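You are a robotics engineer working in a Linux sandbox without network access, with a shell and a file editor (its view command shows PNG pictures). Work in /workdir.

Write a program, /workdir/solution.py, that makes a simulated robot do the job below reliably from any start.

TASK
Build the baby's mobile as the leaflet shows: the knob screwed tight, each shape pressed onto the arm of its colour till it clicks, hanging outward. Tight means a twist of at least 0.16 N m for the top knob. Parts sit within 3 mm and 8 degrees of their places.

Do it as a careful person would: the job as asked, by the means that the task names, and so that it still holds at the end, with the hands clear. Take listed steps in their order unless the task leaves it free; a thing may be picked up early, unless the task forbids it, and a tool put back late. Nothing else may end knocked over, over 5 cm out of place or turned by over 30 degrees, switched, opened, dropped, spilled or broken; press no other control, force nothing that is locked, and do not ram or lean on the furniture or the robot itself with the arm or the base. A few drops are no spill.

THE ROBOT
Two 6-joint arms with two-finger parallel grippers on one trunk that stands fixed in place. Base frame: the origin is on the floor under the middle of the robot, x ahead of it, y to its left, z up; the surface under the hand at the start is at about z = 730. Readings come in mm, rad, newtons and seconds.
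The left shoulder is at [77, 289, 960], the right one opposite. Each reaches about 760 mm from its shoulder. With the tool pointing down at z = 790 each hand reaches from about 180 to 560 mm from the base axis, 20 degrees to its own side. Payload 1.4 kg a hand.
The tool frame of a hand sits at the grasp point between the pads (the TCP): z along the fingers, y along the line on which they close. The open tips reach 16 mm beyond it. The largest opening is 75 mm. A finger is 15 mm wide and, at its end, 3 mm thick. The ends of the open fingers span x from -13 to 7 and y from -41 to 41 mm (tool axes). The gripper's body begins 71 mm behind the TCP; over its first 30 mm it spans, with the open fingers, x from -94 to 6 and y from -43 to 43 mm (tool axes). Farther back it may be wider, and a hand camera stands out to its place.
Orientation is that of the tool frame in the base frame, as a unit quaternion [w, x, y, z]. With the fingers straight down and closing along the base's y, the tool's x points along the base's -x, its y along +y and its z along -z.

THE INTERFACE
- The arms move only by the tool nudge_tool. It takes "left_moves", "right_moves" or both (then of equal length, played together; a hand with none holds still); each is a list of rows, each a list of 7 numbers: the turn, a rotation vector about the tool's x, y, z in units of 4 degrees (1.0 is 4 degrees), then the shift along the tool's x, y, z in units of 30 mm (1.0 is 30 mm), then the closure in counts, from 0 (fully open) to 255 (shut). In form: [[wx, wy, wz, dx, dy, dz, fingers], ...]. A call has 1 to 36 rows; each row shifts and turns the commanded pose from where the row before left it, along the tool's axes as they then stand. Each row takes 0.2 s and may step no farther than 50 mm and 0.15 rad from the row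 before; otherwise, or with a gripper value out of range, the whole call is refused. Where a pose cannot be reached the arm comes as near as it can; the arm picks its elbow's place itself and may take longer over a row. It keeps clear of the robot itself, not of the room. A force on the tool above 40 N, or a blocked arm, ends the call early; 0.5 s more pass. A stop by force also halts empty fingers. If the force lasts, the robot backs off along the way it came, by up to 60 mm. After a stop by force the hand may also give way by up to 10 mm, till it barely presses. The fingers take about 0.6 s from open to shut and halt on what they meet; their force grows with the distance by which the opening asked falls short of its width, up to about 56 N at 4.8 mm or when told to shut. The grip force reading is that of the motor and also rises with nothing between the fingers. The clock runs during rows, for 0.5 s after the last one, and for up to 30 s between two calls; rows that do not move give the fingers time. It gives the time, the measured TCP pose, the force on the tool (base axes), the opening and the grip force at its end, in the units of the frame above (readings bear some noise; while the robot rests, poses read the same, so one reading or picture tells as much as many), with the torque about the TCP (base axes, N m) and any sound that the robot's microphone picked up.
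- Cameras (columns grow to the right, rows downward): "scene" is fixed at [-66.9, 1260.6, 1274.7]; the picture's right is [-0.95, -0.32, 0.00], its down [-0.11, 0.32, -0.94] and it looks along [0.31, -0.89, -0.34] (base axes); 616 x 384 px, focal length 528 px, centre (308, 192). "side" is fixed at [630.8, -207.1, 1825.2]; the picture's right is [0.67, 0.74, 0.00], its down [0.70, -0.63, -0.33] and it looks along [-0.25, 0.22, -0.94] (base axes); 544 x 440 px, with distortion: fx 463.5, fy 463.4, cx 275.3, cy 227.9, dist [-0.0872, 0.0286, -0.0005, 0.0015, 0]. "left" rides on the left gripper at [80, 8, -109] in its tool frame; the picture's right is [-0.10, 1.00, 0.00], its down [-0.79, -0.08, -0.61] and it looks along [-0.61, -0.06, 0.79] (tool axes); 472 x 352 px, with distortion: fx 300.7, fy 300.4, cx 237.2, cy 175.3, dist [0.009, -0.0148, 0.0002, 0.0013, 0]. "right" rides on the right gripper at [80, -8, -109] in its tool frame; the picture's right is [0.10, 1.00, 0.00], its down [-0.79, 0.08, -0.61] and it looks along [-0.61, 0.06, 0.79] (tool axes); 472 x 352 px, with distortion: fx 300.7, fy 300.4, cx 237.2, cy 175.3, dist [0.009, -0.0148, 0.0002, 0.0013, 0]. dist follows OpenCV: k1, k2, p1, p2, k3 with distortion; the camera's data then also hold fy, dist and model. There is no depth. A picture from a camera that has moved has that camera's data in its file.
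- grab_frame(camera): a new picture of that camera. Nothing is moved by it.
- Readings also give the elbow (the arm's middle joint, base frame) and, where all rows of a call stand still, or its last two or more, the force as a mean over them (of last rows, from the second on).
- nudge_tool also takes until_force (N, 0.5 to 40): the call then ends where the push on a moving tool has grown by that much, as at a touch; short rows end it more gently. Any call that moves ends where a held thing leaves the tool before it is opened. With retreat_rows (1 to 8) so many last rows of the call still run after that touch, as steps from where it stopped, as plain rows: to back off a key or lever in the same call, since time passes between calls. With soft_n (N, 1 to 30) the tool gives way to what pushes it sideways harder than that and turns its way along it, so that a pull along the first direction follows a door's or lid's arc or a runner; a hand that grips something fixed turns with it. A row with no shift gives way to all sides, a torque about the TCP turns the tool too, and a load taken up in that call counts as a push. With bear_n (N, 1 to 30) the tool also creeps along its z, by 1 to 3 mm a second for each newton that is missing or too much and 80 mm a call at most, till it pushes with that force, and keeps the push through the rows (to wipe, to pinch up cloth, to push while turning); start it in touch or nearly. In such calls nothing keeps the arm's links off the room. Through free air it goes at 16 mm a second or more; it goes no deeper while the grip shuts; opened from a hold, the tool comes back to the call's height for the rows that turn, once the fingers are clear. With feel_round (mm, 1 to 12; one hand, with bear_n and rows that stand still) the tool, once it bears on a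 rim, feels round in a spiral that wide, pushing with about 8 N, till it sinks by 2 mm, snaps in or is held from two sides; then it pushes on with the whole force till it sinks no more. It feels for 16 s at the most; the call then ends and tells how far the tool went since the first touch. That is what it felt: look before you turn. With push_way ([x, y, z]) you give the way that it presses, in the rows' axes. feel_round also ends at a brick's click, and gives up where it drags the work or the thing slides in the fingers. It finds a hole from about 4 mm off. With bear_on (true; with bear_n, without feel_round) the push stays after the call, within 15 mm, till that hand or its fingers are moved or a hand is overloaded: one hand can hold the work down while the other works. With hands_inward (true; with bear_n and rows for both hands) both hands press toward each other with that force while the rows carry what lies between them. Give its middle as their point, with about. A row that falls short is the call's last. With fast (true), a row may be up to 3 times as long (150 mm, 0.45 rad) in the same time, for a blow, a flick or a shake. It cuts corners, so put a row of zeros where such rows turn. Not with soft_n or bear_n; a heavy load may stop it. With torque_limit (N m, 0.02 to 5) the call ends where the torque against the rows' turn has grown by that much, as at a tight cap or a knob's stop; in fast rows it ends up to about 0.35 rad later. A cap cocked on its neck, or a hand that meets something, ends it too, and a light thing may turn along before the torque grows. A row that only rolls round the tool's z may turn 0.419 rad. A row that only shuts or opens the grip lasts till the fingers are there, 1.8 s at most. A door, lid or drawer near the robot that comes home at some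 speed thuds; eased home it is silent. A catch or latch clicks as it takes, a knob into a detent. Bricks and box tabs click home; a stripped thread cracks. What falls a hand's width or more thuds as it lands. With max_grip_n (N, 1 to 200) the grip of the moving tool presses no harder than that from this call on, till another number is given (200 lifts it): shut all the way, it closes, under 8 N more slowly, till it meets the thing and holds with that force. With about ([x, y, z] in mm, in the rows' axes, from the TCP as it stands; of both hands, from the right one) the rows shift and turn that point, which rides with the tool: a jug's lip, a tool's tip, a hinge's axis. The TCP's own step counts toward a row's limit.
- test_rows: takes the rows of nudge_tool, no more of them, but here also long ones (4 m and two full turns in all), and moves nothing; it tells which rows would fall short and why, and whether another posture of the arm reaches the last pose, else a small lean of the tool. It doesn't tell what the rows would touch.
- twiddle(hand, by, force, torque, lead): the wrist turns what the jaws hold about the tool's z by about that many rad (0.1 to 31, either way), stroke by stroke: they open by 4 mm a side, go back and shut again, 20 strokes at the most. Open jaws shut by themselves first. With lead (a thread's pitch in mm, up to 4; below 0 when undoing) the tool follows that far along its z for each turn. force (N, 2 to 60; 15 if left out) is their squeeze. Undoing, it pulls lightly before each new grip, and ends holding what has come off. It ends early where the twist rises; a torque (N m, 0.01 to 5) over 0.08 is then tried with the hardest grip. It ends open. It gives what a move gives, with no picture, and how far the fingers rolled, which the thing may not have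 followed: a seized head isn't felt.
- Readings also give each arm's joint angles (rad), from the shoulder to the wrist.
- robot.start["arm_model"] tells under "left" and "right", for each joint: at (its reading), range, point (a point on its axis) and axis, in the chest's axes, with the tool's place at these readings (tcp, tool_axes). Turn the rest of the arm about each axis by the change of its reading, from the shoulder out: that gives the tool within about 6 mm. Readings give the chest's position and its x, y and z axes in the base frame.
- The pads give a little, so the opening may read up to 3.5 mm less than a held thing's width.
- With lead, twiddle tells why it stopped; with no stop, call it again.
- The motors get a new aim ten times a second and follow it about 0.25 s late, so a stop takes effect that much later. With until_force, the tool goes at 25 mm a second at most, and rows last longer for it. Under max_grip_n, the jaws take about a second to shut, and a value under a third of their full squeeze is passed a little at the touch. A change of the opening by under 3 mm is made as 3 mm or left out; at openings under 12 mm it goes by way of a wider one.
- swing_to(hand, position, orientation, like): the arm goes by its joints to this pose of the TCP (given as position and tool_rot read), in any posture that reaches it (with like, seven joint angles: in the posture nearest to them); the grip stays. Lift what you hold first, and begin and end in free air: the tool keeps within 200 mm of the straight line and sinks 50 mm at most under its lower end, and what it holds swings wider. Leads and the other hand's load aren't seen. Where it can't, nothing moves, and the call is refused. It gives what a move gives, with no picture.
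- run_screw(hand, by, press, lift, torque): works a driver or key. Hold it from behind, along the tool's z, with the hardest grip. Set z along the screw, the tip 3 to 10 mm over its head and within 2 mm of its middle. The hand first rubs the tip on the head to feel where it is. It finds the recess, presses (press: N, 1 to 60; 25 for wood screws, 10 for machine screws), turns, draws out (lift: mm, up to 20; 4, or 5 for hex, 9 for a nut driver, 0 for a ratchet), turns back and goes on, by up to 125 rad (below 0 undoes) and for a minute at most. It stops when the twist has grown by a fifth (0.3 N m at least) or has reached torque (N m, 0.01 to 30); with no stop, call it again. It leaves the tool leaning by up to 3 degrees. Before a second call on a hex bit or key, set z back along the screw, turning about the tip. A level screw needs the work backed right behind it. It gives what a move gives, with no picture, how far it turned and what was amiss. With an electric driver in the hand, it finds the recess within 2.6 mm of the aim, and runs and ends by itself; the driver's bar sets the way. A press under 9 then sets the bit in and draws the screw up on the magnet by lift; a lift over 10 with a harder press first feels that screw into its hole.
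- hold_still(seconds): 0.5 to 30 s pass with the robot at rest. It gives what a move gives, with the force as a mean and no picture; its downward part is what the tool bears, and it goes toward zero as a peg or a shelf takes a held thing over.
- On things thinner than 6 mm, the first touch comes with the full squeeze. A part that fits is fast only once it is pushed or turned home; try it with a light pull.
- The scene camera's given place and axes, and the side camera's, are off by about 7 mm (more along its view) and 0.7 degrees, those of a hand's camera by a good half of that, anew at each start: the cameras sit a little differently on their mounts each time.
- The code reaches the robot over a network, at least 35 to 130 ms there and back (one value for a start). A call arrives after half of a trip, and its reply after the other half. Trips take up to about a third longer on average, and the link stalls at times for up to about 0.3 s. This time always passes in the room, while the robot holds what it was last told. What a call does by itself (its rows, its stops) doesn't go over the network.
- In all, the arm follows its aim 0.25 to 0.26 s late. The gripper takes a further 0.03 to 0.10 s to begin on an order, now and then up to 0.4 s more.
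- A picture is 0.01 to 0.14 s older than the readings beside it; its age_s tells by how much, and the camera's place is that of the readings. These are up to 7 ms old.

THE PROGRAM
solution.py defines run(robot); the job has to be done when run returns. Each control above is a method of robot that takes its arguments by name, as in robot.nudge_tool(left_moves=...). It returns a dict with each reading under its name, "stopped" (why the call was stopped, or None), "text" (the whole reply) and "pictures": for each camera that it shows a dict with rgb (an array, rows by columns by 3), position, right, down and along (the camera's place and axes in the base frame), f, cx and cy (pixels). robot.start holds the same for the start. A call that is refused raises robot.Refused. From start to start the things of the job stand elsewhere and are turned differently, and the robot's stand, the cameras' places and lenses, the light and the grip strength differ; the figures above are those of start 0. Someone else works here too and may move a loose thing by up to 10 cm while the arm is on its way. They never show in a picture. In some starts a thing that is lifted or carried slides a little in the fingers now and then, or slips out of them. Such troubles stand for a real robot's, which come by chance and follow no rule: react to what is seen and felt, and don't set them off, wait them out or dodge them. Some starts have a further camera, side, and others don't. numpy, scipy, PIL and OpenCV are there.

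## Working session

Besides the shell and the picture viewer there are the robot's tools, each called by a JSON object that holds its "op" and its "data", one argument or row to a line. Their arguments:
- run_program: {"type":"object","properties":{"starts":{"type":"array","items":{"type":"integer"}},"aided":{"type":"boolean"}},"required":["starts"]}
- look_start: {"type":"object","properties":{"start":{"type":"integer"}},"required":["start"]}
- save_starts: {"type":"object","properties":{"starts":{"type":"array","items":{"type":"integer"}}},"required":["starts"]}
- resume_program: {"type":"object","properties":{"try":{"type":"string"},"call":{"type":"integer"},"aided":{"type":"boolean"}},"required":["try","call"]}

Start 0 reads:
clock: 0.0
left_position: [317.8, 102.0, 966.2]
left_tool_rot: [0.001, 0.005, 1.0, -0.006]
left_force: [-0.1, 0.6, -1.2]
left_wrist_torque: [-0.05, 0.03, -0.01]
left_opening: 75.0
left_finger_force: 0.0
left_joint angles: [0.578, 0.337, 0.0, 1.485, 1.312, 1.562, 0.567]
left_elbow: [150.1, 240.8, 1209.0]
right_position: [255.9, -98.5, 1012.6]
right_tool_rot: [0.003, -0.003, 1.0, 0.002]
right_force: [-0.7, 0.8, 0.5]
right_wrist_torque: [-0.01, 0.0, 0.0]
right_opening: 75.0
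right_finger_force: 0.1
right_joint angles: [0.7, 0.159, 0.0, 1.524, 1.452, 1.571, 0.693]
right_elbow: [107.1, -259.8, 1221.0]
chest position: [0.1, 0.2, 960.0]
chest axes: [[1.0, -0.0004, 0.0], [0.0004, 1.0, 0.0], [0.0, 0.0, 1.0]]
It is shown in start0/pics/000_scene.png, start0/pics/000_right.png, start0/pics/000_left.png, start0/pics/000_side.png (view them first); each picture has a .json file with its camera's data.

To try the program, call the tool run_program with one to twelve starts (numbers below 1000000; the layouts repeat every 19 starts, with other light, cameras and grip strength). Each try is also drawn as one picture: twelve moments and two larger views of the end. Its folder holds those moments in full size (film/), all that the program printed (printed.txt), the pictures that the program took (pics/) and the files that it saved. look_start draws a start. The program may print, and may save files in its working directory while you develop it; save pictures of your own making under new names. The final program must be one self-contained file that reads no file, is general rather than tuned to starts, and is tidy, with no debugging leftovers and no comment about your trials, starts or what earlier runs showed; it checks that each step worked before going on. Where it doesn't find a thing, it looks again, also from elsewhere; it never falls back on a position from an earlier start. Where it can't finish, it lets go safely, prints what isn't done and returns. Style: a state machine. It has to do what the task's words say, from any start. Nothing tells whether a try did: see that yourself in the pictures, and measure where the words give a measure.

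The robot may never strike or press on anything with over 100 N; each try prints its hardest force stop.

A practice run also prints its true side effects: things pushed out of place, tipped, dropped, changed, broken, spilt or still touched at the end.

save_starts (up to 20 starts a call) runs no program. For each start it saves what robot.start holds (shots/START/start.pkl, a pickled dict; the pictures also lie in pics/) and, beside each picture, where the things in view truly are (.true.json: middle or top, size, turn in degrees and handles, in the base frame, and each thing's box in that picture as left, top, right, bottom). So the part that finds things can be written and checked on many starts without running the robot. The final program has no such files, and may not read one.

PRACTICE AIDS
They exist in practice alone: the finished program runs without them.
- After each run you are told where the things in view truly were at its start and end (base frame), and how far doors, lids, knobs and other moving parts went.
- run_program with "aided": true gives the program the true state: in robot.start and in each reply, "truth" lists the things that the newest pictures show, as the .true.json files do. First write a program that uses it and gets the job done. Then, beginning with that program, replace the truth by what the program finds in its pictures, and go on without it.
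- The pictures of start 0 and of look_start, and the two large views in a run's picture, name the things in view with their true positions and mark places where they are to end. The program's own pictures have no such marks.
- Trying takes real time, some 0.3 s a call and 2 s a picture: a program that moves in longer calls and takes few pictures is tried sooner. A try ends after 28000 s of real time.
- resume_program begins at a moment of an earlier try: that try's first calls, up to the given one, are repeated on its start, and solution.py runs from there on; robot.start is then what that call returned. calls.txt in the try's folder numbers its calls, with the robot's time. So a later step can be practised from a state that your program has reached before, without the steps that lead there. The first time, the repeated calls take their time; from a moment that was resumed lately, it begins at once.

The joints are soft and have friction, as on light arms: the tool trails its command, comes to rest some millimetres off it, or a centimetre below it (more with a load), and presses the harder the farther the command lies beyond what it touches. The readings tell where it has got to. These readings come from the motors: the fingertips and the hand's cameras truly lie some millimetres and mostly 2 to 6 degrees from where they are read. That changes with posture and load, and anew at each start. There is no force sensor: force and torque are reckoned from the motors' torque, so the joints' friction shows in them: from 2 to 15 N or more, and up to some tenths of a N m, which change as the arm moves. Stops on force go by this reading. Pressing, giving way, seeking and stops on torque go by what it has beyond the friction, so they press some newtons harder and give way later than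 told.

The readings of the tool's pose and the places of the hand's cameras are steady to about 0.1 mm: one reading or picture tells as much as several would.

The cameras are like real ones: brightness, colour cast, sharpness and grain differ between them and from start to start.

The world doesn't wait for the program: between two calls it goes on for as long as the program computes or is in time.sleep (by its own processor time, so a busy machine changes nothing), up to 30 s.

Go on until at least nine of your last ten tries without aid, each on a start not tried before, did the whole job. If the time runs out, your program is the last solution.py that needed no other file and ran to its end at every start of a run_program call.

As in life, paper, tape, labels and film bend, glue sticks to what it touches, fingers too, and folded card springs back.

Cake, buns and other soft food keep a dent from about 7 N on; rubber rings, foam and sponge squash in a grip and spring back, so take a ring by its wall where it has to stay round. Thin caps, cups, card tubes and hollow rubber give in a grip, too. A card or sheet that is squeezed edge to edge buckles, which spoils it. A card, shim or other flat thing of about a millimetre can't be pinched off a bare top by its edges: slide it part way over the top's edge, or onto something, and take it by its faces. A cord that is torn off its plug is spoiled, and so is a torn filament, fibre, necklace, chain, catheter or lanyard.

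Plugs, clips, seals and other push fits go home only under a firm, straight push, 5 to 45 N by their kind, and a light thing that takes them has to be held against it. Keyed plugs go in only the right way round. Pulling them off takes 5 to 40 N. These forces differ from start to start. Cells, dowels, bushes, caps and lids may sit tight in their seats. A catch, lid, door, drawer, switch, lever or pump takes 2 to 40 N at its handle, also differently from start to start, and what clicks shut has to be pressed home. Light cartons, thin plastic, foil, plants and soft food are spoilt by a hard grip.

```bash
cd /workdir; ls -laR . | head -50; cat start0/pics/*.json; python3 -c "import numpy, scipy, cv2, PIL; print(numpy.__version__, scipy.__version__, cv2.__version__, PIL.__version__)"; nproc; free -g
```

```text
.:
total 16
drwxr-xr-x  4 agent agent 4096 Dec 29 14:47 .
drwxr-xr-x 22 root  root  4096 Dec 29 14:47 ..
drwxr-xr-x  2 agent agent 4096 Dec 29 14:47 pics
drwxr-xr-x  3 agent agent 4096 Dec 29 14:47 start0

./pics:
total 8
drwxr-xr-x 2 agent agent 4096 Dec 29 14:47 .
drwxr-xr-x 4 agent agent 4096 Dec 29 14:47 ..

./start0:
total 12
drwxr-xr-x 3 agent agent 4096 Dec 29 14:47 .
drwxr-xr-x 4 agent agent 4096 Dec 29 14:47 ..
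drwxr-xr-x 2 agent agent 4096 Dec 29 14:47 pics

./start0/pics:
total 1264
drwxr-xr-x 2 agent agent   4096 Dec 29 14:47 .
drwxr-xr-x 3 agent agent   4096 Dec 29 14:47 ..
-rw-r--r-- 1 agent agent    272 Jan  1  1970 000_left.json
-rw-r--r-- 1 agent agent 264232 Jan  1  1970 000_left.png
-rw-r--r-- 1 agent agent    273 Jan  1  1970 000_right.json
-rw-r--r-- 1 agent agent 230209 Jan  1  1970 000_right.png
-rw-r--r-- 1 agent agent    197 Jan  1  1970 000_scene.json
-rw-r--r-- 1 agent agent 391734 Jan  1  1970 000_scene.png
-rw-r--r-- 1 agent agent    274 Jan  1  1970 000_side.json
-rw-r--r-- 1 agent agent 375359 Jan  1  1970 000_side.png
{"position": [237.9, 111.6, 1074.9], "right": [0.1076, 0.9941, -0.0114], "down": [0.7853, -0.078, 0.6142], "along": [0.6097, -0.075, -0.7891], "f": 300.7, "cx": 237.2, "cy": 175.3, "fy": 300.4, "dist": [0.009, -0.0148, 0.0002, 0.0013, 0], "model": "radial", "age_s": 0.03}{"position": [175.1, -107.4, 1121.2], "right": [-0.104, 0.9946, 0.0034], "down": [0.7832, 0.0798, 0.6167], "along": [0.6131, 0.0667, -0.7872], "f": 300.7, "cx": 237.2, "cy": 175.3, "fy": 300.4, "dist": [0.009, -0.0148, 0.0002, 0.0013, 0], "model": "radial", "age_s": 0.055}{"position": [-66.9, 1260.6, 1274.7], "right": [-0.946, -0.3242, 0.0], "down": [-0.1092, 0.3186, -0.9416], "along": [0.3053, -0.8907, -0.3368], "f": 527.5, "cx": 308.0, "cy": 192.0, "age_s": 0.099}{"position": [630.8, -207.1, 1825.2], "right": [0.6685, 0.7437, 0.0], "down": [0.701, -0.6301, -0.3341], "along": [-0.2485, 0.2233, -0.9425], "f": 463.5, "cx": 275.3, "cy": 227.9, "fy": 463.4, "dist": [-0.0872, 0.0286, -0.0005, 0.0015, 0], "model": "radial", "age_s": 0.122}2.3.5 1.16.1 4.12.0 12.3.0
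2
               total        used        free      shared  buff/cache   available
Mem:               3           0           3           0           0           3
Swap:              0           0           0
```

View /workdir/start0/pics/000_scene.png

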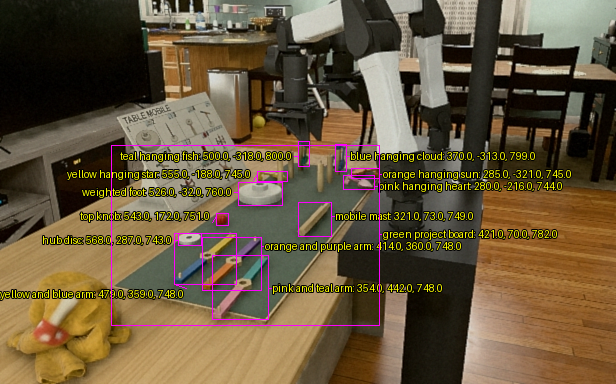

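View /workdir/start0/pics/000_right.png

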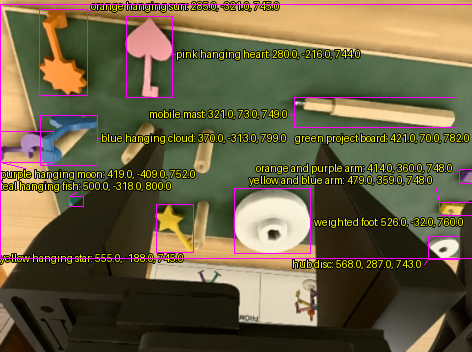

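View /workdir/start0/pics/000_left.png

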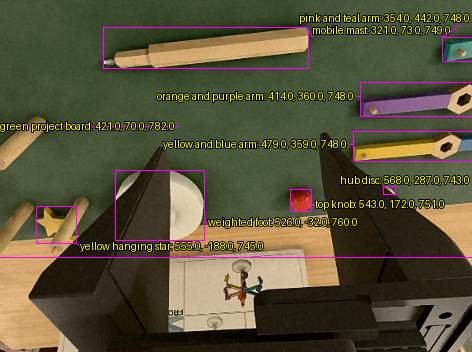

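View /workdir/start0/pics/000_side.png

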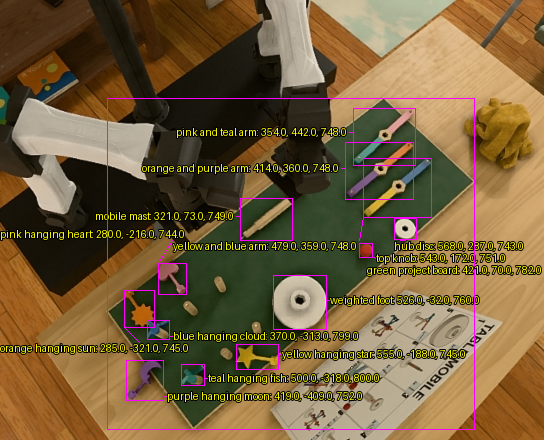

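{"op": "save_starts", "data": {
  "starts": [0,1,2,3,4,5,6,7,8,9,10,11,12,13,14,15,16,17,18]
}}

```text
shots/0: start.pkl, pics/000_scene.true.json, pics/000_right.true.json, pics/000_left.true.json, pics/000_side.true.json
shots/1: start.pkl, pics/000_scene.true.json, pics/000_right.true.json, pics/000_left.true.json, pics/000_side.true.json
shots/2: start.pkl, pics/000_scene.true.json, pics/000_right.true.json, pics/000_left.true.json, pics/000_side.true.json
shots/3: start.pkl, pics/000_scene.true.json, pics/000_right.true.json, pics/000_left.true.json, pics/000_side.true.json
shots/4: start.pkl, pics/000_scene.true.json, pics/000_right.true.json, pics/000_left.true.json, pics/000_side.true.json
shots/5: start.pkl, pics/000_scene.true.json, pics/000_right.true.json, pics/000_left.true.json, pics/000_side.true.json
shots/6: start.pkl, pics/000_scene.true.json, pics/000_right.true.json, pics/000_left.true.json, pics/000_side.true.json
shots/7: start.pkl, pics/000_scene.true.json, pics/000_right.true.json, pics/000_left.true.json, pics/000_side.true.json
shots/8: start.pkl, pics/000_scene.true.json, pics/000_right.true.json, pics/000_left.true.json, pics/000_side.true.json
shots/9: start.pkl, pics/000_scene.true.json, pics/000_right.true.json, pics/000_left.true.json, pics/000_side.true.json
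shots/10: start.pkl, pics/000_scene.true.json, pics/000_right.true.json, pics/000_left.true.json, pics/000_side.true.json
shots/11: start.pkl, pics/000_scene.true.json, pics/000_right.true.json, pics/000_left.true.json, pics/000_side.true.json
shots/12: start.pkl, pics/000_scene.true.json, pics/000_right.true.json, pics/000_left.true.json, pics/000_side.true.json
shots/13: start.pkl, pics/000_scene.true.json, pics/000_right.true.json, pics/000_left.true.json, pics/000_side.true.json
shots/14: start.pkl, pics/000_scene.true.json, pics/000_right.true.json, pics/000_left.true.json, pics/000_side.true.json
shots/15: start.pkl, pics/000_scene.true.json, pics/000_right.true.json, pics/000_left.true.json, pics/000_side.true.json
shots/16: start.pkl, pics/000_scene.true.json, pics/000_right.true.json, pics/000_left.true.json, pics/000_side.true.json
shots/17: start.pkl, pics/000_scene.true.json, pics/000_right.true.json, pics/000_left.true.json, pics/000_side.true.json
shots/18: start.pkl, pics/000_scene.true.json, pics/000_right.true.json, pics/000_left.true.json, pics/000_side.true.json
```

```bash
cd /workdir; ls -la shots/0 shots/0/pics; cat shots/0/pics/000_side.true.json; python3 -c "
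import pickle
d=pickle.load(open('shots/0/start.pkl','rb'))
for k,v in d.items():
    if k=='pictures':
        for c,p in v.items():
            print(c,{kk:(vv if kk!='rgb' else vv.shape) for kk,vv in p.items()})
    else: print(k,':',v)
"
```

```text
shots/0:
total 2388
drwxr-xr-x  3 agent agent    4096 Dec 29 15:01 .
drwxr-xr-x 21 agent agent    4096 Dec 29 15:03 ..
drwxr-xr-x  2 agent agent    4096 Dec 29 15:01 pics
-rw-r--r--  1 agent agent 2429951 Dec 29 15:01 start.pkl

shots/0/pics:
total 1260
drwxr-xr-x 2 agent agent   4096 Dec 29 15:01 .
drwxr-xr-x 3 agent agent   4096 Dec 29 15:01 ..
-rw-r--r-- 1 agent agent    272 Jan  1  1970 000_left.json
-rw-r--r-- 1 agent agent 266761 Jan  1  1970 000_left.png
-rw-r--r-- 1 agent agent   2337 Jan  1  1970 000_left.true.json
-rw-r--r-- 1 agent agent    273 Jan  1  1970 000_right.json
-rw-r--r-- 1 agent agent 217507 Jan  1  1970 000_right.png
-rw-r--r-- 1 agent agent   2415 Jan  1  1970 000_right.true.json
-rw-r--r-- 1 agent agent    197 Jan  1  1970 000_scene.json
-rw-r--r-- 1 agent agent 388518 Jan  1  1970 000_scene.png
-rw-r--r-- 1 agent agent   2462 Jan  1  1970 000_scene.true.json
-rw-r--r-- 1 agent agent    274 Jan  1  1970 000_side.json
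-rw-r--r-- 1 agent agent 367569 Jan  1  1970 000_side.png
-rw-r--r-- 1 agent agent   2490 Jan  1  1970 000_side.true.json
{"time_s": 0.0, "things": [{"name": "weighted foot", "centre": [526.0, -32.0, 760.0], "size": [124.0, 124.0, 42.0], "yaw": 119.0, "tilt": 0, "foot_top_z": [739.0, 781.0], "box": [273, 275, 326, 329]}, {"name": "mobile mast", "centre": [321.0, 73.0, 749.0], "size": [20.0, 23.0, 210.0], "yaw": 115.0, "tilt": 90, "foot_top_z": [739.0, 759.0], "box": [240, 198, 292, 240]}, {"name": "hub disc", "centre": [568.0, 287.0, 743.0], "size": [52.0, 52.0, 8.0], "yaw": 164.0, "tilt": 0, "foot_top_z": [739.0, 747.0], "box": [394, 218, 416, 239]}, {"name": "yellow and blue arm", "centre": [479.0, 359.0, 748.0], "size": [230.0, 37.0, 19.0], "yaw": -92.0, "tilt": 0, "foot_top_z": [739.0, 758.0], "box": [363, 158, 431, 217]}, {"name": "pink and teal arm", "centre": [354.0, 442.0, 748.0], "size": [230.0, 37.0, 19.0], "yaw": 92.0, "tilt": 0, "foot_top_z": [739.0, 758.0], "box": [353, 108, 415, 165]}, {"name": "orange and purple arm", "centre": [414.0, 360.0, 748.0], "size": [230.0, 37.0, 19.0], "yaw": 88.0, "tilt": 0, "foot_top_z": [739.0, 758.0], "box": [345, 142, 413, 199]}, {"name": "top knob", "centre": [543.0, 172.0, 751.0], "size": [30.0, 30.0, 25.0], "yaw": -19.0, "tilt": 0, "foot_top_z": [739.0, 764.0], "box": [359, 243, 372, 257]}, {"name": "yellow hanging star", "centre": [555.0, -188.0, 745.0], "size": [32.0, 53.0, 90.0], "yaw": -141.0, "tilt": 73, "foot_top_z": [716.0, 773.0], "box": [236, 344, 278, 369]}, {"name": "blue hanging cloud", "centre": [370.0, -313.0, 799.0], "size": [32.0, 56.0, 78.0], "yaw": -2.0, "tilt": 5, "foot_top_z": [759.0, 839.0], "box": [147, 320, 169, 339]}, {"name": "pink hanging heart", "centre": [280.0, -216.0, 744.0], "size": [32.0, 52.0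, 90.0], "yaw": 178.0, "tilt": 71, "foot_top_z": [714.0, 774.0], "box": [158, 263, 186, 294]}, {"name": "teal hanging fish", "centre": [500.0, -318.0, 800.0], "size": [32.0, 56.0, 77.0], "yaw": -2.0, "tilt": 5, "foot_top_z": [760.0, 840.0], "box": [181, 364, 204, 385]}, {"name": "orange hanging sun", "centre": [285.0, -321.0, 745.0], "size": [32.0, 51.0, 94.0], "yaw": -6.0, "tilt": 73, "foot_top_z": [716.0, 773.0], "box": [124, 290, 154, 327]}, {"name": "purple hanging moon", "centre": [419.0, -409.0, 752.0], "size": [32.0, 41.0, 93.0], "yaw": -92.0, "tilt": 98, "foot_top_z": [729.0, 775.0], "box": [126, 360, 163, 400]}, {"name": "green project board", "centre": [421.0, 70.0, 782.0], "size": [920.0, 340.0, 104.0], "yaw": -92.0, "tilt": 0, "foot_top_z": [730.0, 834.0], "box": [107, 98, 474, 429]}]}stopped : None
text : clock: 0.0
left_position: [317.8, 102.0, 966.2]
left_tool_rot: [0.001, 0.005, 1.0, -0.006]
left_force: [-0.1, 0.6, -1.2]
left_wrist_torque: [-0.05, 0.03, -0.01]
left_opening: 75.0
left_finger_force: 0.0
left_joint angles: [0.578, 0.337, 0.0, 1.485, 1.312, 1.562, 0.567]
left_elbow: [150.1, 240.8, 1209.0]
right_position: [255.9, -98.5, 1012.6]
right_tool_rot: [0.003, -0.003, 1.0, 0.002]
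right_force: [-0.7, 0.8, 0.5]
right_wrist_torque: [-0.01, 0.0, 0.0]
right_opening: 75.0
right_finger_force: 0.1
right_joint angles: [0.7, 0.159, 0.0, 1.524, 1.452, 1.571, 0.693]
right_elbow: [107.1, -259.8, 1221.0]
chest position: [0.1, 0.2, 960.0]
chest axes: [[1.0, -0.0004, 0.0], [0.0004, 1.0, 0.0], [0.0, 0.0, 1.0]]
clock : 0.0
left_position : [317.8, 102.0, 966.2]
left_tool_rot : [0.001, 0.005, 1.0, -0.006]
left_force : [-0.1, 0.6, -1.2]
left_wrist_torque : [-0.05, 0.03, -0.01]
left_opening : 75.0
left_finger_force : 0.0
left_joint angles : [0.578, 0.337, 0.0, 1.485, 1.312, 1.562, 0.567]
left_elbow : [150.1, 240.8, 1209.0]
right_position : [255.9, -98.5, 1012.6]
right_tool_rot : [0.003, -0.003, 1.0, 0.002]
right_force : [-0.7, 0.8, 0.5]
right_wrist_torque : [-0.01, 0.0, 0.0]
right_opening : 75.0
right_finger_force : 0.1
right_joint angles : [0.7, 0.159, 0.0, 1.524, 1.452, 1.571, 0.693]
right_elbow : [107.1, -259.8, 1221.0]
chest position : [0.1, 0.2, 960.0]
chest axes : [[1.0, -0.0004, 0.0], [0.0004, 1.0, 0.0], [0.0, 0.0, 1.0]]
scene {'position': array([ -66.9, 1260.6, 1274.7]), 'right': array([-0.946 , -0.3242,  0.    ]), 'down': array([-0.1092,  0.3186, -0.9416]), 'along': array([ 0.3053, -0.8907, -0.3368]), 'f': 527.5, 'cx': 308.0, 'cy': 192.0, 'age_s': 0.099, 'rgb': (384, 616, 3)}
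right {'position': array([ 175.1, -107.4, 1121.2]), 'right': array([-0.104 ,  0.9946,  0.0034]), 'down': array([0.7832, 0.0798, 0.6167]), 'along': array([ 0.6131,  0.0667, -0.7872]), 'f': 300.7, 'cx': 237.2, 'cy': 175.3, 'fy': 300.4, 'dist': array([ 0.009 , -0.0148,  0.0002,  0.0013,  0.    ]), 'model': 'radial', 'age_s': 0.055, 'rgb': (352, 472, 3)}
left {'position': array([ 237.9,  111.6, 1074.9]), 'right': array([ 0.1076,  0.9941, -0.0114]), 'down': array([ 0.7853, -0.078 ,  0.6142]), 'along': array([ 0.6097, -0.075 , -0.7891]), 'f': 300.7, 'cx': 237.2, 'cy': 175.3, 'fy': 300.4, 'dist': array([ 0.009 , -0.0148,  0.0002,  0.0013,  0.    ]), 'model': 'radial', 'age_s': 0.03, 'rgb': (352, 472, 3)}
side {'position': array([ 630.8, -207.1, 1825.2]), 'right': array([0.6685, 0.7437, 0.    ]), 'down': array([ 0.701 , -0.6301, -0.3341]), 'along': array([-0.2485,  0.2233, -0.9425]), 'f': 463.5, 'cx': 275.3, 'cy': 227.9, 'fy': 463.4, 'dist': array([-0.0872,  0.0286, -0.0005,  0.0015,  0.    ]), 'model': 'radial', 'age_s': 0.122, 'rgb': (440, 544, 3)}
arm_model : {'left': {'at': [0.57735, 0.33615, 0.0, 1.48528, 1.31284, 1.5619, 0.56758], 'range': [[-2.58309, 3.01942], [-1.53589, 2.05949], [0.0, 0.0], [0.03491, 3.05433], [-1.53589, 1.53589], [0.03491, 3.10669], [-2.05949, 2.05949]], 'point': [[60.0, 300.0, -40.9], [76.7, 289.1, 0.0], [76.7, 289.1, 0.0], [149.7, 241.5, 249.2], [361.0, 103.9, 246.6], [394.6, 82.0, 172.9], [361.6, 103.2, 137.3]], 'axis': [[0.0, 0.0, -1.0], [0.5458, 0.8379, 0.0], [0.0, 0.0, 0.0], [0.5458, 0.8379, 0.0], [0.5458, 0.8379, 0.0], [0.8379, -0.5458, 0.0075], [-0.0014, 0.0115, 0.9999]], 'slides': [False, False, False, False, False, False, False], 'tcp': [317.8, 102.1, 6.3], 'tool_axes': [[-1.0, 0.0098, -0.0016], [0.0098, 0.9999, -0.0115], [0.0014, -0.0115, -0.9999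]]}, 'right': {'at': [0.6997, 0.15882, 0.0, 1.52297, 1.45299, 1.57115, 0.69324], 'range': [[-2.58309, 3.01942], [-1.53589, 2.05949], [0.0, 0.0], [0.03491, 3.05433], [-1.53589, 1.53589], [0.03491, 3.10669], [-2.05949, 2.05949]], 'point': [[60.0, -300.0, -40.9], [75.3, -287.1, 0.0], [75.3, -287.1, 0.0], [107.2, -260.2, 260.7], [298.6, -99.1, 293.1], [329.2, -73.4, 219.4], [299.2, -98.6, 183.8]], 'axis': [[0.0, 0.0, 1.0], [-0.644, 0.765, 0.0], [0.0, 0.0, 0.0], [-0.644, 0.765, 0.0], [-0.644, 0.765, 0.0], [-0.765, -0.644, -0.0068], [0.0054, 0.0041, -1.0]], 'slides': [False, False, False, False, False, False, False], 'tcp': [255.9, -98.4, 52.6], 'tool_axes': [[-1.0, -0.0066, -0.0054], [-0.0066, 1.0, 0.0041], [0.0054, 0.0041, -1.0]]}}
```

```bash
cd /workdir; mkdir -p v; cat > mont.py <<'E'
import sys,cv2,numpy as np
def mont(files,out,cols=2,scale=1.0,labels=None):
    ims=[cv2.imread(f) if isinstance(f,str) else f for f in files]
    ims=[cv2.resize(i,None,fx=scale,fy=scale,interpolation=cv2.INTER_CUBIC) for i in ims]
    h=max(i.shape[0] for i in ims); w=max(i.shape[1] for i in ims)
    rows=(len(ims)+cols-1)//cols
    M=np.zeros((rows*h,cols*w,3),np.uint8)
    for k,i in enumerate(ims):
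        r,c=divmod(k,cols); M[r*h:r*h+i.shape[0],c*w:c*w+i.shape[1]]=i
        lab = labels[k] if labels else (files[k][-30:] if isinstance(files[k],str) else str(k))
        cv2.putText(M,str(lab),(c*w+3,r*h+14),0,0.45,(0,255,255),1)
    cv2.imwrite(out,M)
if __name__=='__main__':
    mont(sys.argv[4:],sys.argv[1],int(sys.argv[2]),float(sys.argv[3]))
E
python3 mont.py v/a.png 1 3 shots/0/pics/000_side.png; python3 mont.py v/b.png 1 3 shots/0/pics/000_scene.png; ls shots/*/pics/*side.png | wc -l
```

```text
19
```

View /workdir/v/a.png

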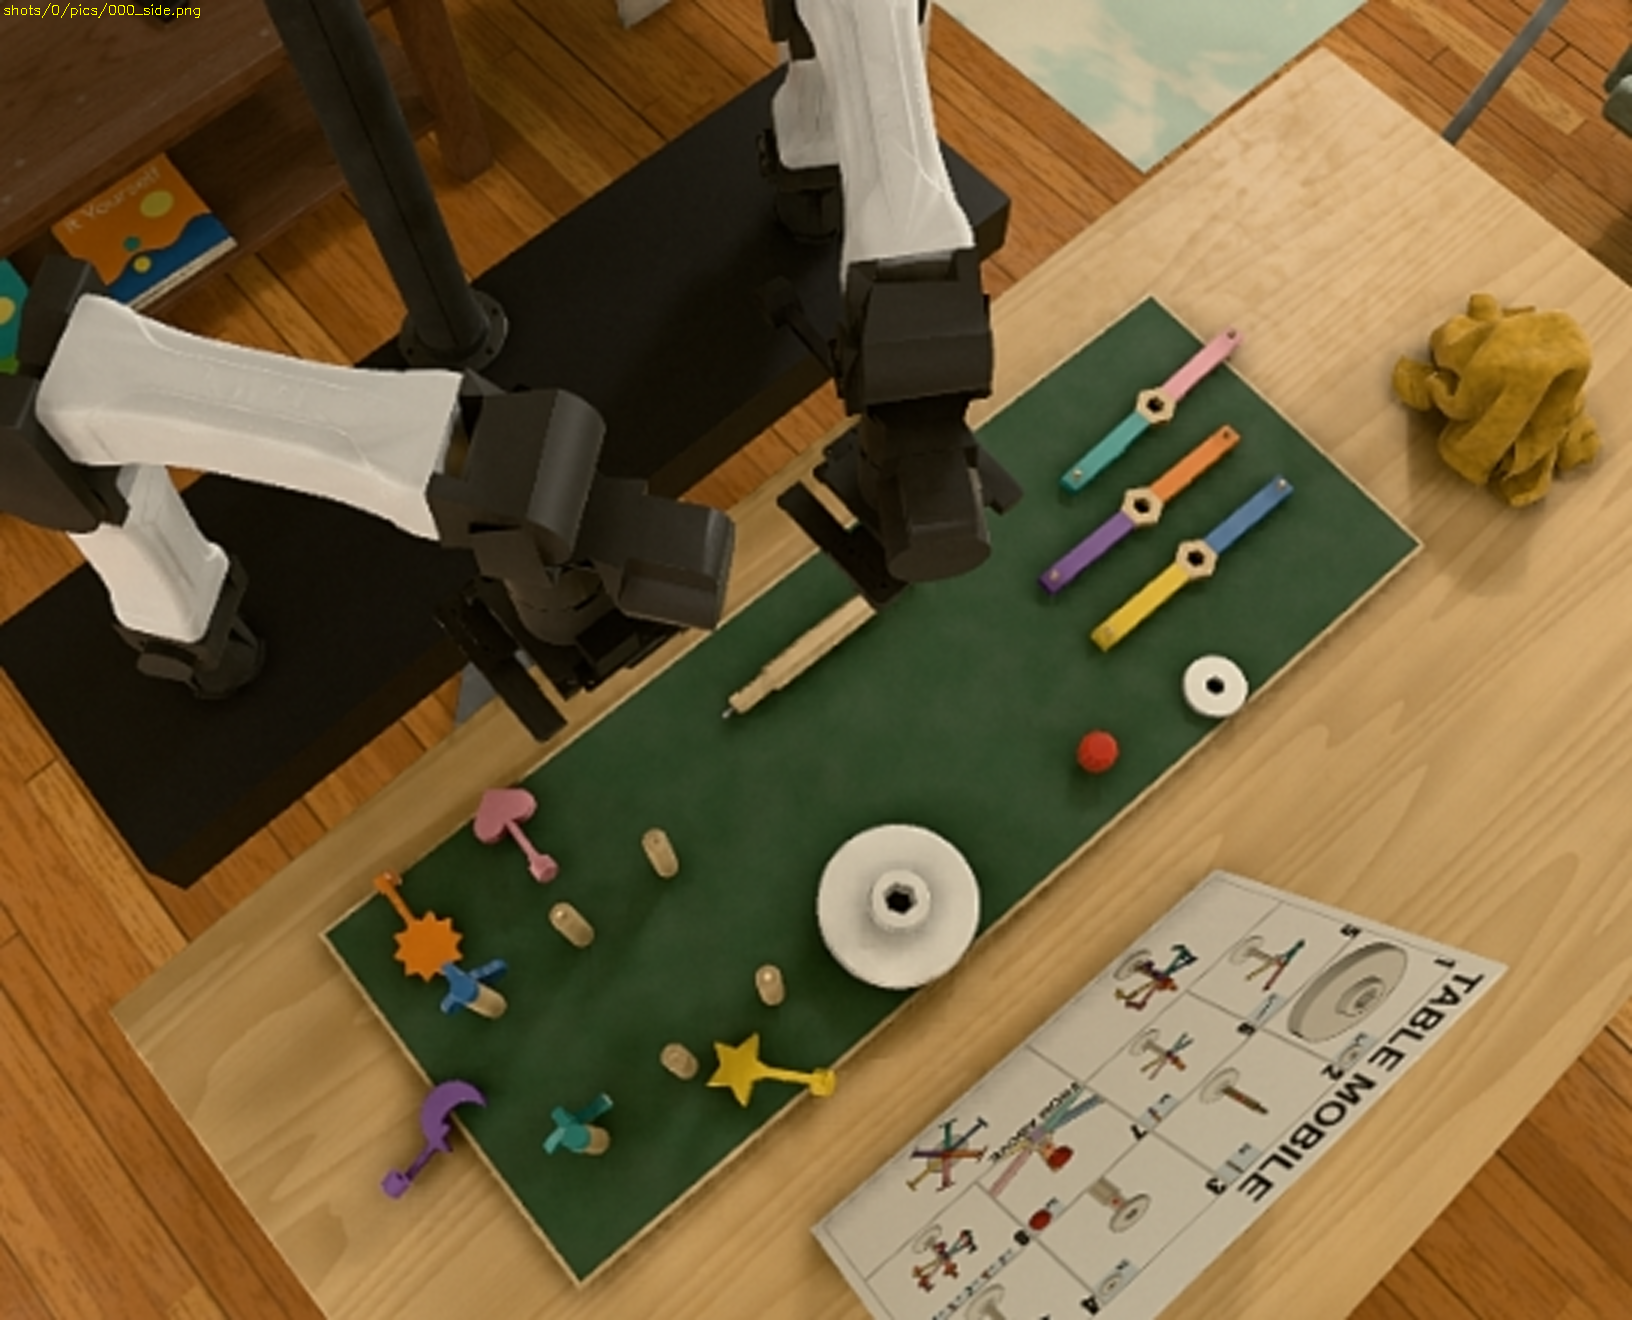

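View /workdir/v/b.png

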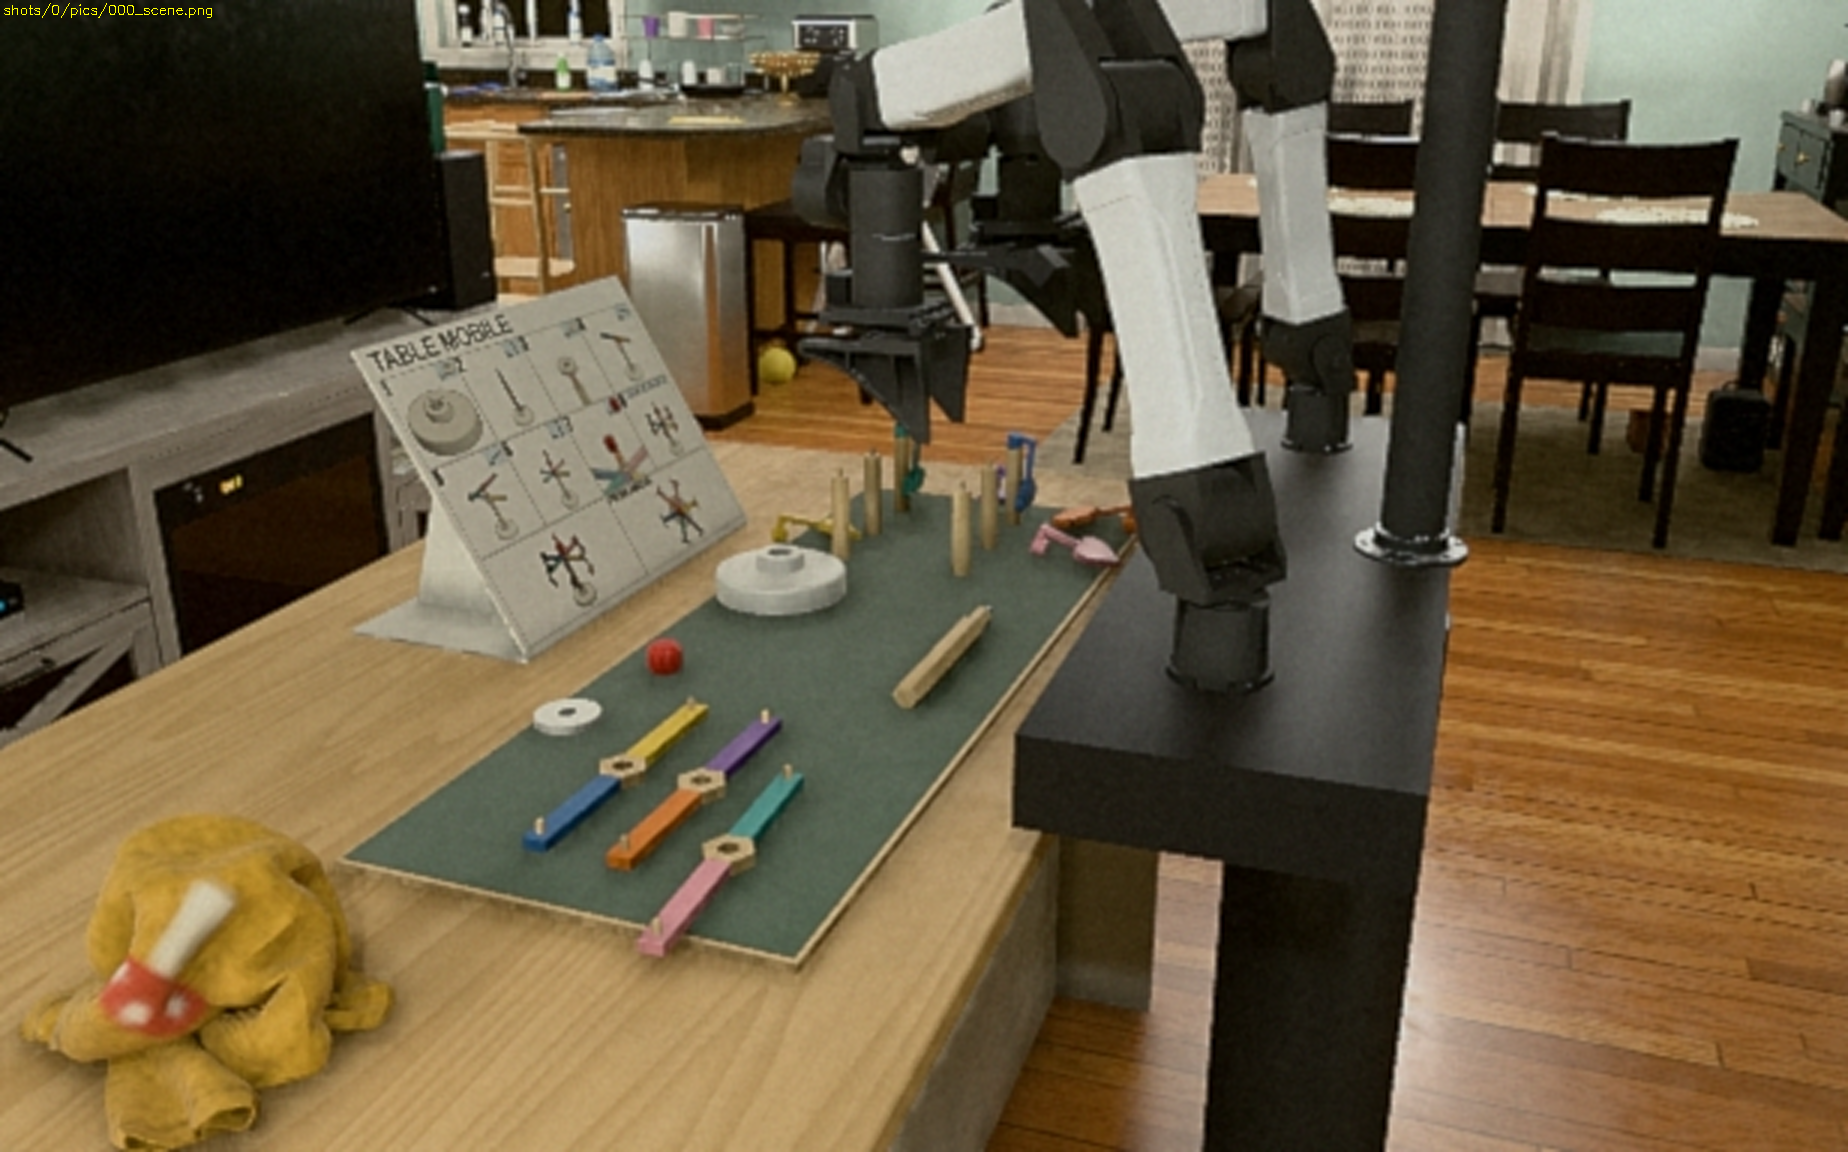

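```bash
cd /workdir; python3 mont.py v/a.png 3 1.15 shots/{1,2,3,4,5,6,7,8,9}/pics/000_side.png; python3 mont.py v/b.png 3 1.15 shots/{10,11,12,13,14,15,16,17,18}/pics/000_side.png; cat > tr.py <<'E'
import json,glob,sys
for s in map(int,sys.argv[1:]):
    T={}
    for f in glob.glob(f'shots/{s}/pics/*.true.json'):
        for t in json.load(open(f))['things']: T[t['name']]=t
    print('start',s, '|', '; '.join(f"{n.split()[0][:3]}{n.split()[-1][:4]} {int(t['centre'][0])},{int(t['centre'][1])},{int(t['centre'][2])} y{int(t['yaw'])} t{t['tilt']}" for n,t in sorted(T.items(),key=lambda x:('hanging' in x[0],x[0]))))
E
python3 tr.py $(seq 0 18)
```

```text
start 0 | greboar 421,70,782 y-92 t0; hubdisc 568,287,743 y164 t0; mobmast 321,73,749 y115 t90; oraarm 414,360,748 y88 t0; pinarm 354,442,748 y92 t0; topknob 543,172,751 y-19 t0; weifoot 526,-32,760 y119 t0; yelarm 479,359,748 y-92 t0; bluclou 370,-313,799 y-2 t5; orasun 285,-321,745 y-6 t73; pinhear 280,-216,744 y178 t71; purmoon 419,-409,752 y-92 t98; teafish 500,-318,800 y-2 t5; yelstar 555,-188,745 y-141 t73
start 1 | greboar 417,1,782 y-91 t0; hubdisc 568,239,743 y-95 t0; mobmast 317,2,749 y95 t90; oraarm 405,291,748 y89 t0; pinarm 340,292,748 y-91 t0; topknob 573,16,751 y159 t0; weifoot 438,8,760 y-85 t0; yelarm 470,290,748 y-91 t0; bluclou 373,-383,799 y-1 t5; orasun 338,-460,740 y141 t80; pinhear 286,-241,744 y-174 t74; purmoon 445,-276,755 y-27 t90; teafish 503,-385,800 y-1 t5; yelstar 577,-229,741 y-11 t66
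start 2 | greboar 425,-85,782 y-90 t0; hubdisc 550,130,743 y-90 t0; mobmast 325,-85,749 y91 t90; oraarm 410,205,748 y90 t0; pinarm 345,205,748 y-90 t0; topknob 618,170,742 y69 t0; weifoot 429,-216,760 y179 t0; yelarm 475,205,748 y-90 t0; bluclou 385,-470,799 y0 t5; orasun 292,-345,745 y-119 t74; pinhear 366,-535,740 y-108 t68; purmoon 605,-299,753 y0 t100; teafish 515,-471,800 y0 t5; yelstar 601,-426,741 y-56 t66
start 3 | greboar 427,119,782 y-90 t0; hubdisc 582,327,743 y-23 t0; mobmast 327,118,749 y117 t90; oraarm 410,409,748 y90 t0; pinarm 305,448,748 y-80 t0; topknob 461,230,751 y28 t0; weifoot 527,101,760 y-84 t0; yelarm 475,409,748 y-90 t0; bluclou 390,-267,799 y0 t5; orasun 357,-107,745 y84 t73; pinhear 303,-203,745 y-116 t73; purmoon 592,-168,755 y3 t90; teafish 520,-266,800 y0 t5; yelstar 570,-85,745 y-121 t73
start 4 | greboar 417,-14,782 y-92 t0; hubdisc 569,-17,743 y174 t0; mobmast 317,-11,749 y100 t90; oraarm 412,276,748 y88 t0; pinarm 347,278,748 y-92 t0; topknob 576,167,751 y37 t0; weifoot 457,-15,760 y-92 t0; yelarm 582,394,748 y-60 t0; bluclou 365,-398,799 y-2 t5; orasun 317,-327,745 y-17 t74; pinhear 343,-215,744 y125 t74; purmoon 602,-318,751 y-48 t84; teafish 495,-402,800 y-2 t5; yelstar 417,-333,745 y-167 t73
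start 5 | bableaf 703,71,863 y-84 t0; greboar 372,2,782 y-88 t0; hubdisc 458,168,743 y107 t0; mobmast 272,-1,749 y95 t90; oraarm 348,291,748 y92 t0; pinarm 283,290,748 y-88 t0; topknob 614,331,742 y-170 t0; weifoot 386,-7,760 y-31 t0; yelarm 418,392,748 y-88 t0; bluclou 344,-384,799 y2 t5; orasun 274,-406,745 y-1 t74; pinhear 335,-465,741 y-53 t68; purmoon 524,19,755 y9 t90; teafish 474,-380,800 y2 t5; yelstar 553,-326,741 y-45 t66
start 6 | greboar 375,-135,782 y-90 t0; hubdisc 609,217,734 y-63 t0; mobmast 275,-135,749 y91 t90; oraarm 360,155,748 y90 t0; pinarm 295,155,748 y-90 t0; topknob 525,145,751 y122 t0; weifoot 380,-246,760 y98 t0; yelarm 423,90,748 y-83 t0; bluclou 336,-520,799 y0 t5; orasun 244,-473,744 y180 t72; pinhear 309,-579,740 y93 t79; purmoon 569,-439,752 y0 t98; teafish 466,-520,800 y0 t5; yelstar 537,-162,741 y3 t66
start 7 | greboar 427,8,782 y-89 t0; hubdisc 534,183,743 y-6 t0; mobmast 327,6,749 y123 t90; oraarm 405,298,748 y91 t0; pinarm 316,303,748 y-88 t0; topknob 569,369,751 y158 t0; weifoot 545,31,760 y78 t0; yelarm 470,299,748 y-89 t0; bluclou 396,-378,799 y1 t5; orasun 423,-303,745 y-32 t74; pinhear 298,-252,744 y-137 t74; purmoon 606,-371,755 y-25 t90; teafish 526,-375,800 y1 t5; yelstar 461,-357,745 y5 t73
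start 8 | greboar 416,-148,782 y-92 t0; hubdisc 522,-20,743 y139 t0; mobmast 316,-145,749 y117 t90; oraarm 409,143,748 y88 t0; pinarm 344,144,748 y-92 t0; topknob 452,-50,751 y-5 t0; weifoot 527,-192,760 y-85 t0; yelarm 476,212,748 y-98 t0; bluclou 366,-531,799 y-2 t5; orasun 265,-327,741 y178 t68; pinhear 277,-469,744 y178 t71; purmoon 556,-371,755 y5 t90; teafish 496,-535,800 y-2 t5; yelstar 450,-410,745 y90 t73Traceback (most recent call last):
  File "/workdir/tr.py", line 6, in <module>
    print('start',s, '|', '; '.join(f"{n.split()[0][:3]}{n.split()[-1][:4]} {int(t['centre'][0])},{int(t['centre'][1])},{int(t['centre'][2])} y{int(t['yaw'])} t{t['tilt']}" for n,t in sorted(T.items(),key=lambda x:('hanging' in x[0],x[0]))))
                          ~~~~~~~~~^^^^^^^^^^^^^^^^^^^^^^^^^^^^^^^^^^^^^^^^^^^^^^^^^^^^^^^^^^^^^^^^^^^^^^^^^^^^^^^^^^^^^^^^^^^^^^^^^^^^^^^^^^^^^^^^^^^^^^^^^^^^^^^^^^^^^^^^^^^^^^^^^^^^^^^^^^^^^^^^^^^^^^^^^^^^^^^^^^^^^^^^^^^^^^^^^^^^^^^^^^^^^
  File "/workdir/tr.py", line 6, in <genexpr>
    print('start',s, '|', '; '.join(f"{n.split()[0][:3]}{n.split()[-1][:4]} {int(t['centre'][0])},{int(t['centre'][1])},{int(t['centre'][2])} y{int(t['yaw'])} t{t['tilt']}" for n,t in sorted(T.items(),key=lambda x:('hanging' in x[0],x[0]))))
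                                                                                                                                                    ~^^^^^^^
KeyError: 'yaw'
```

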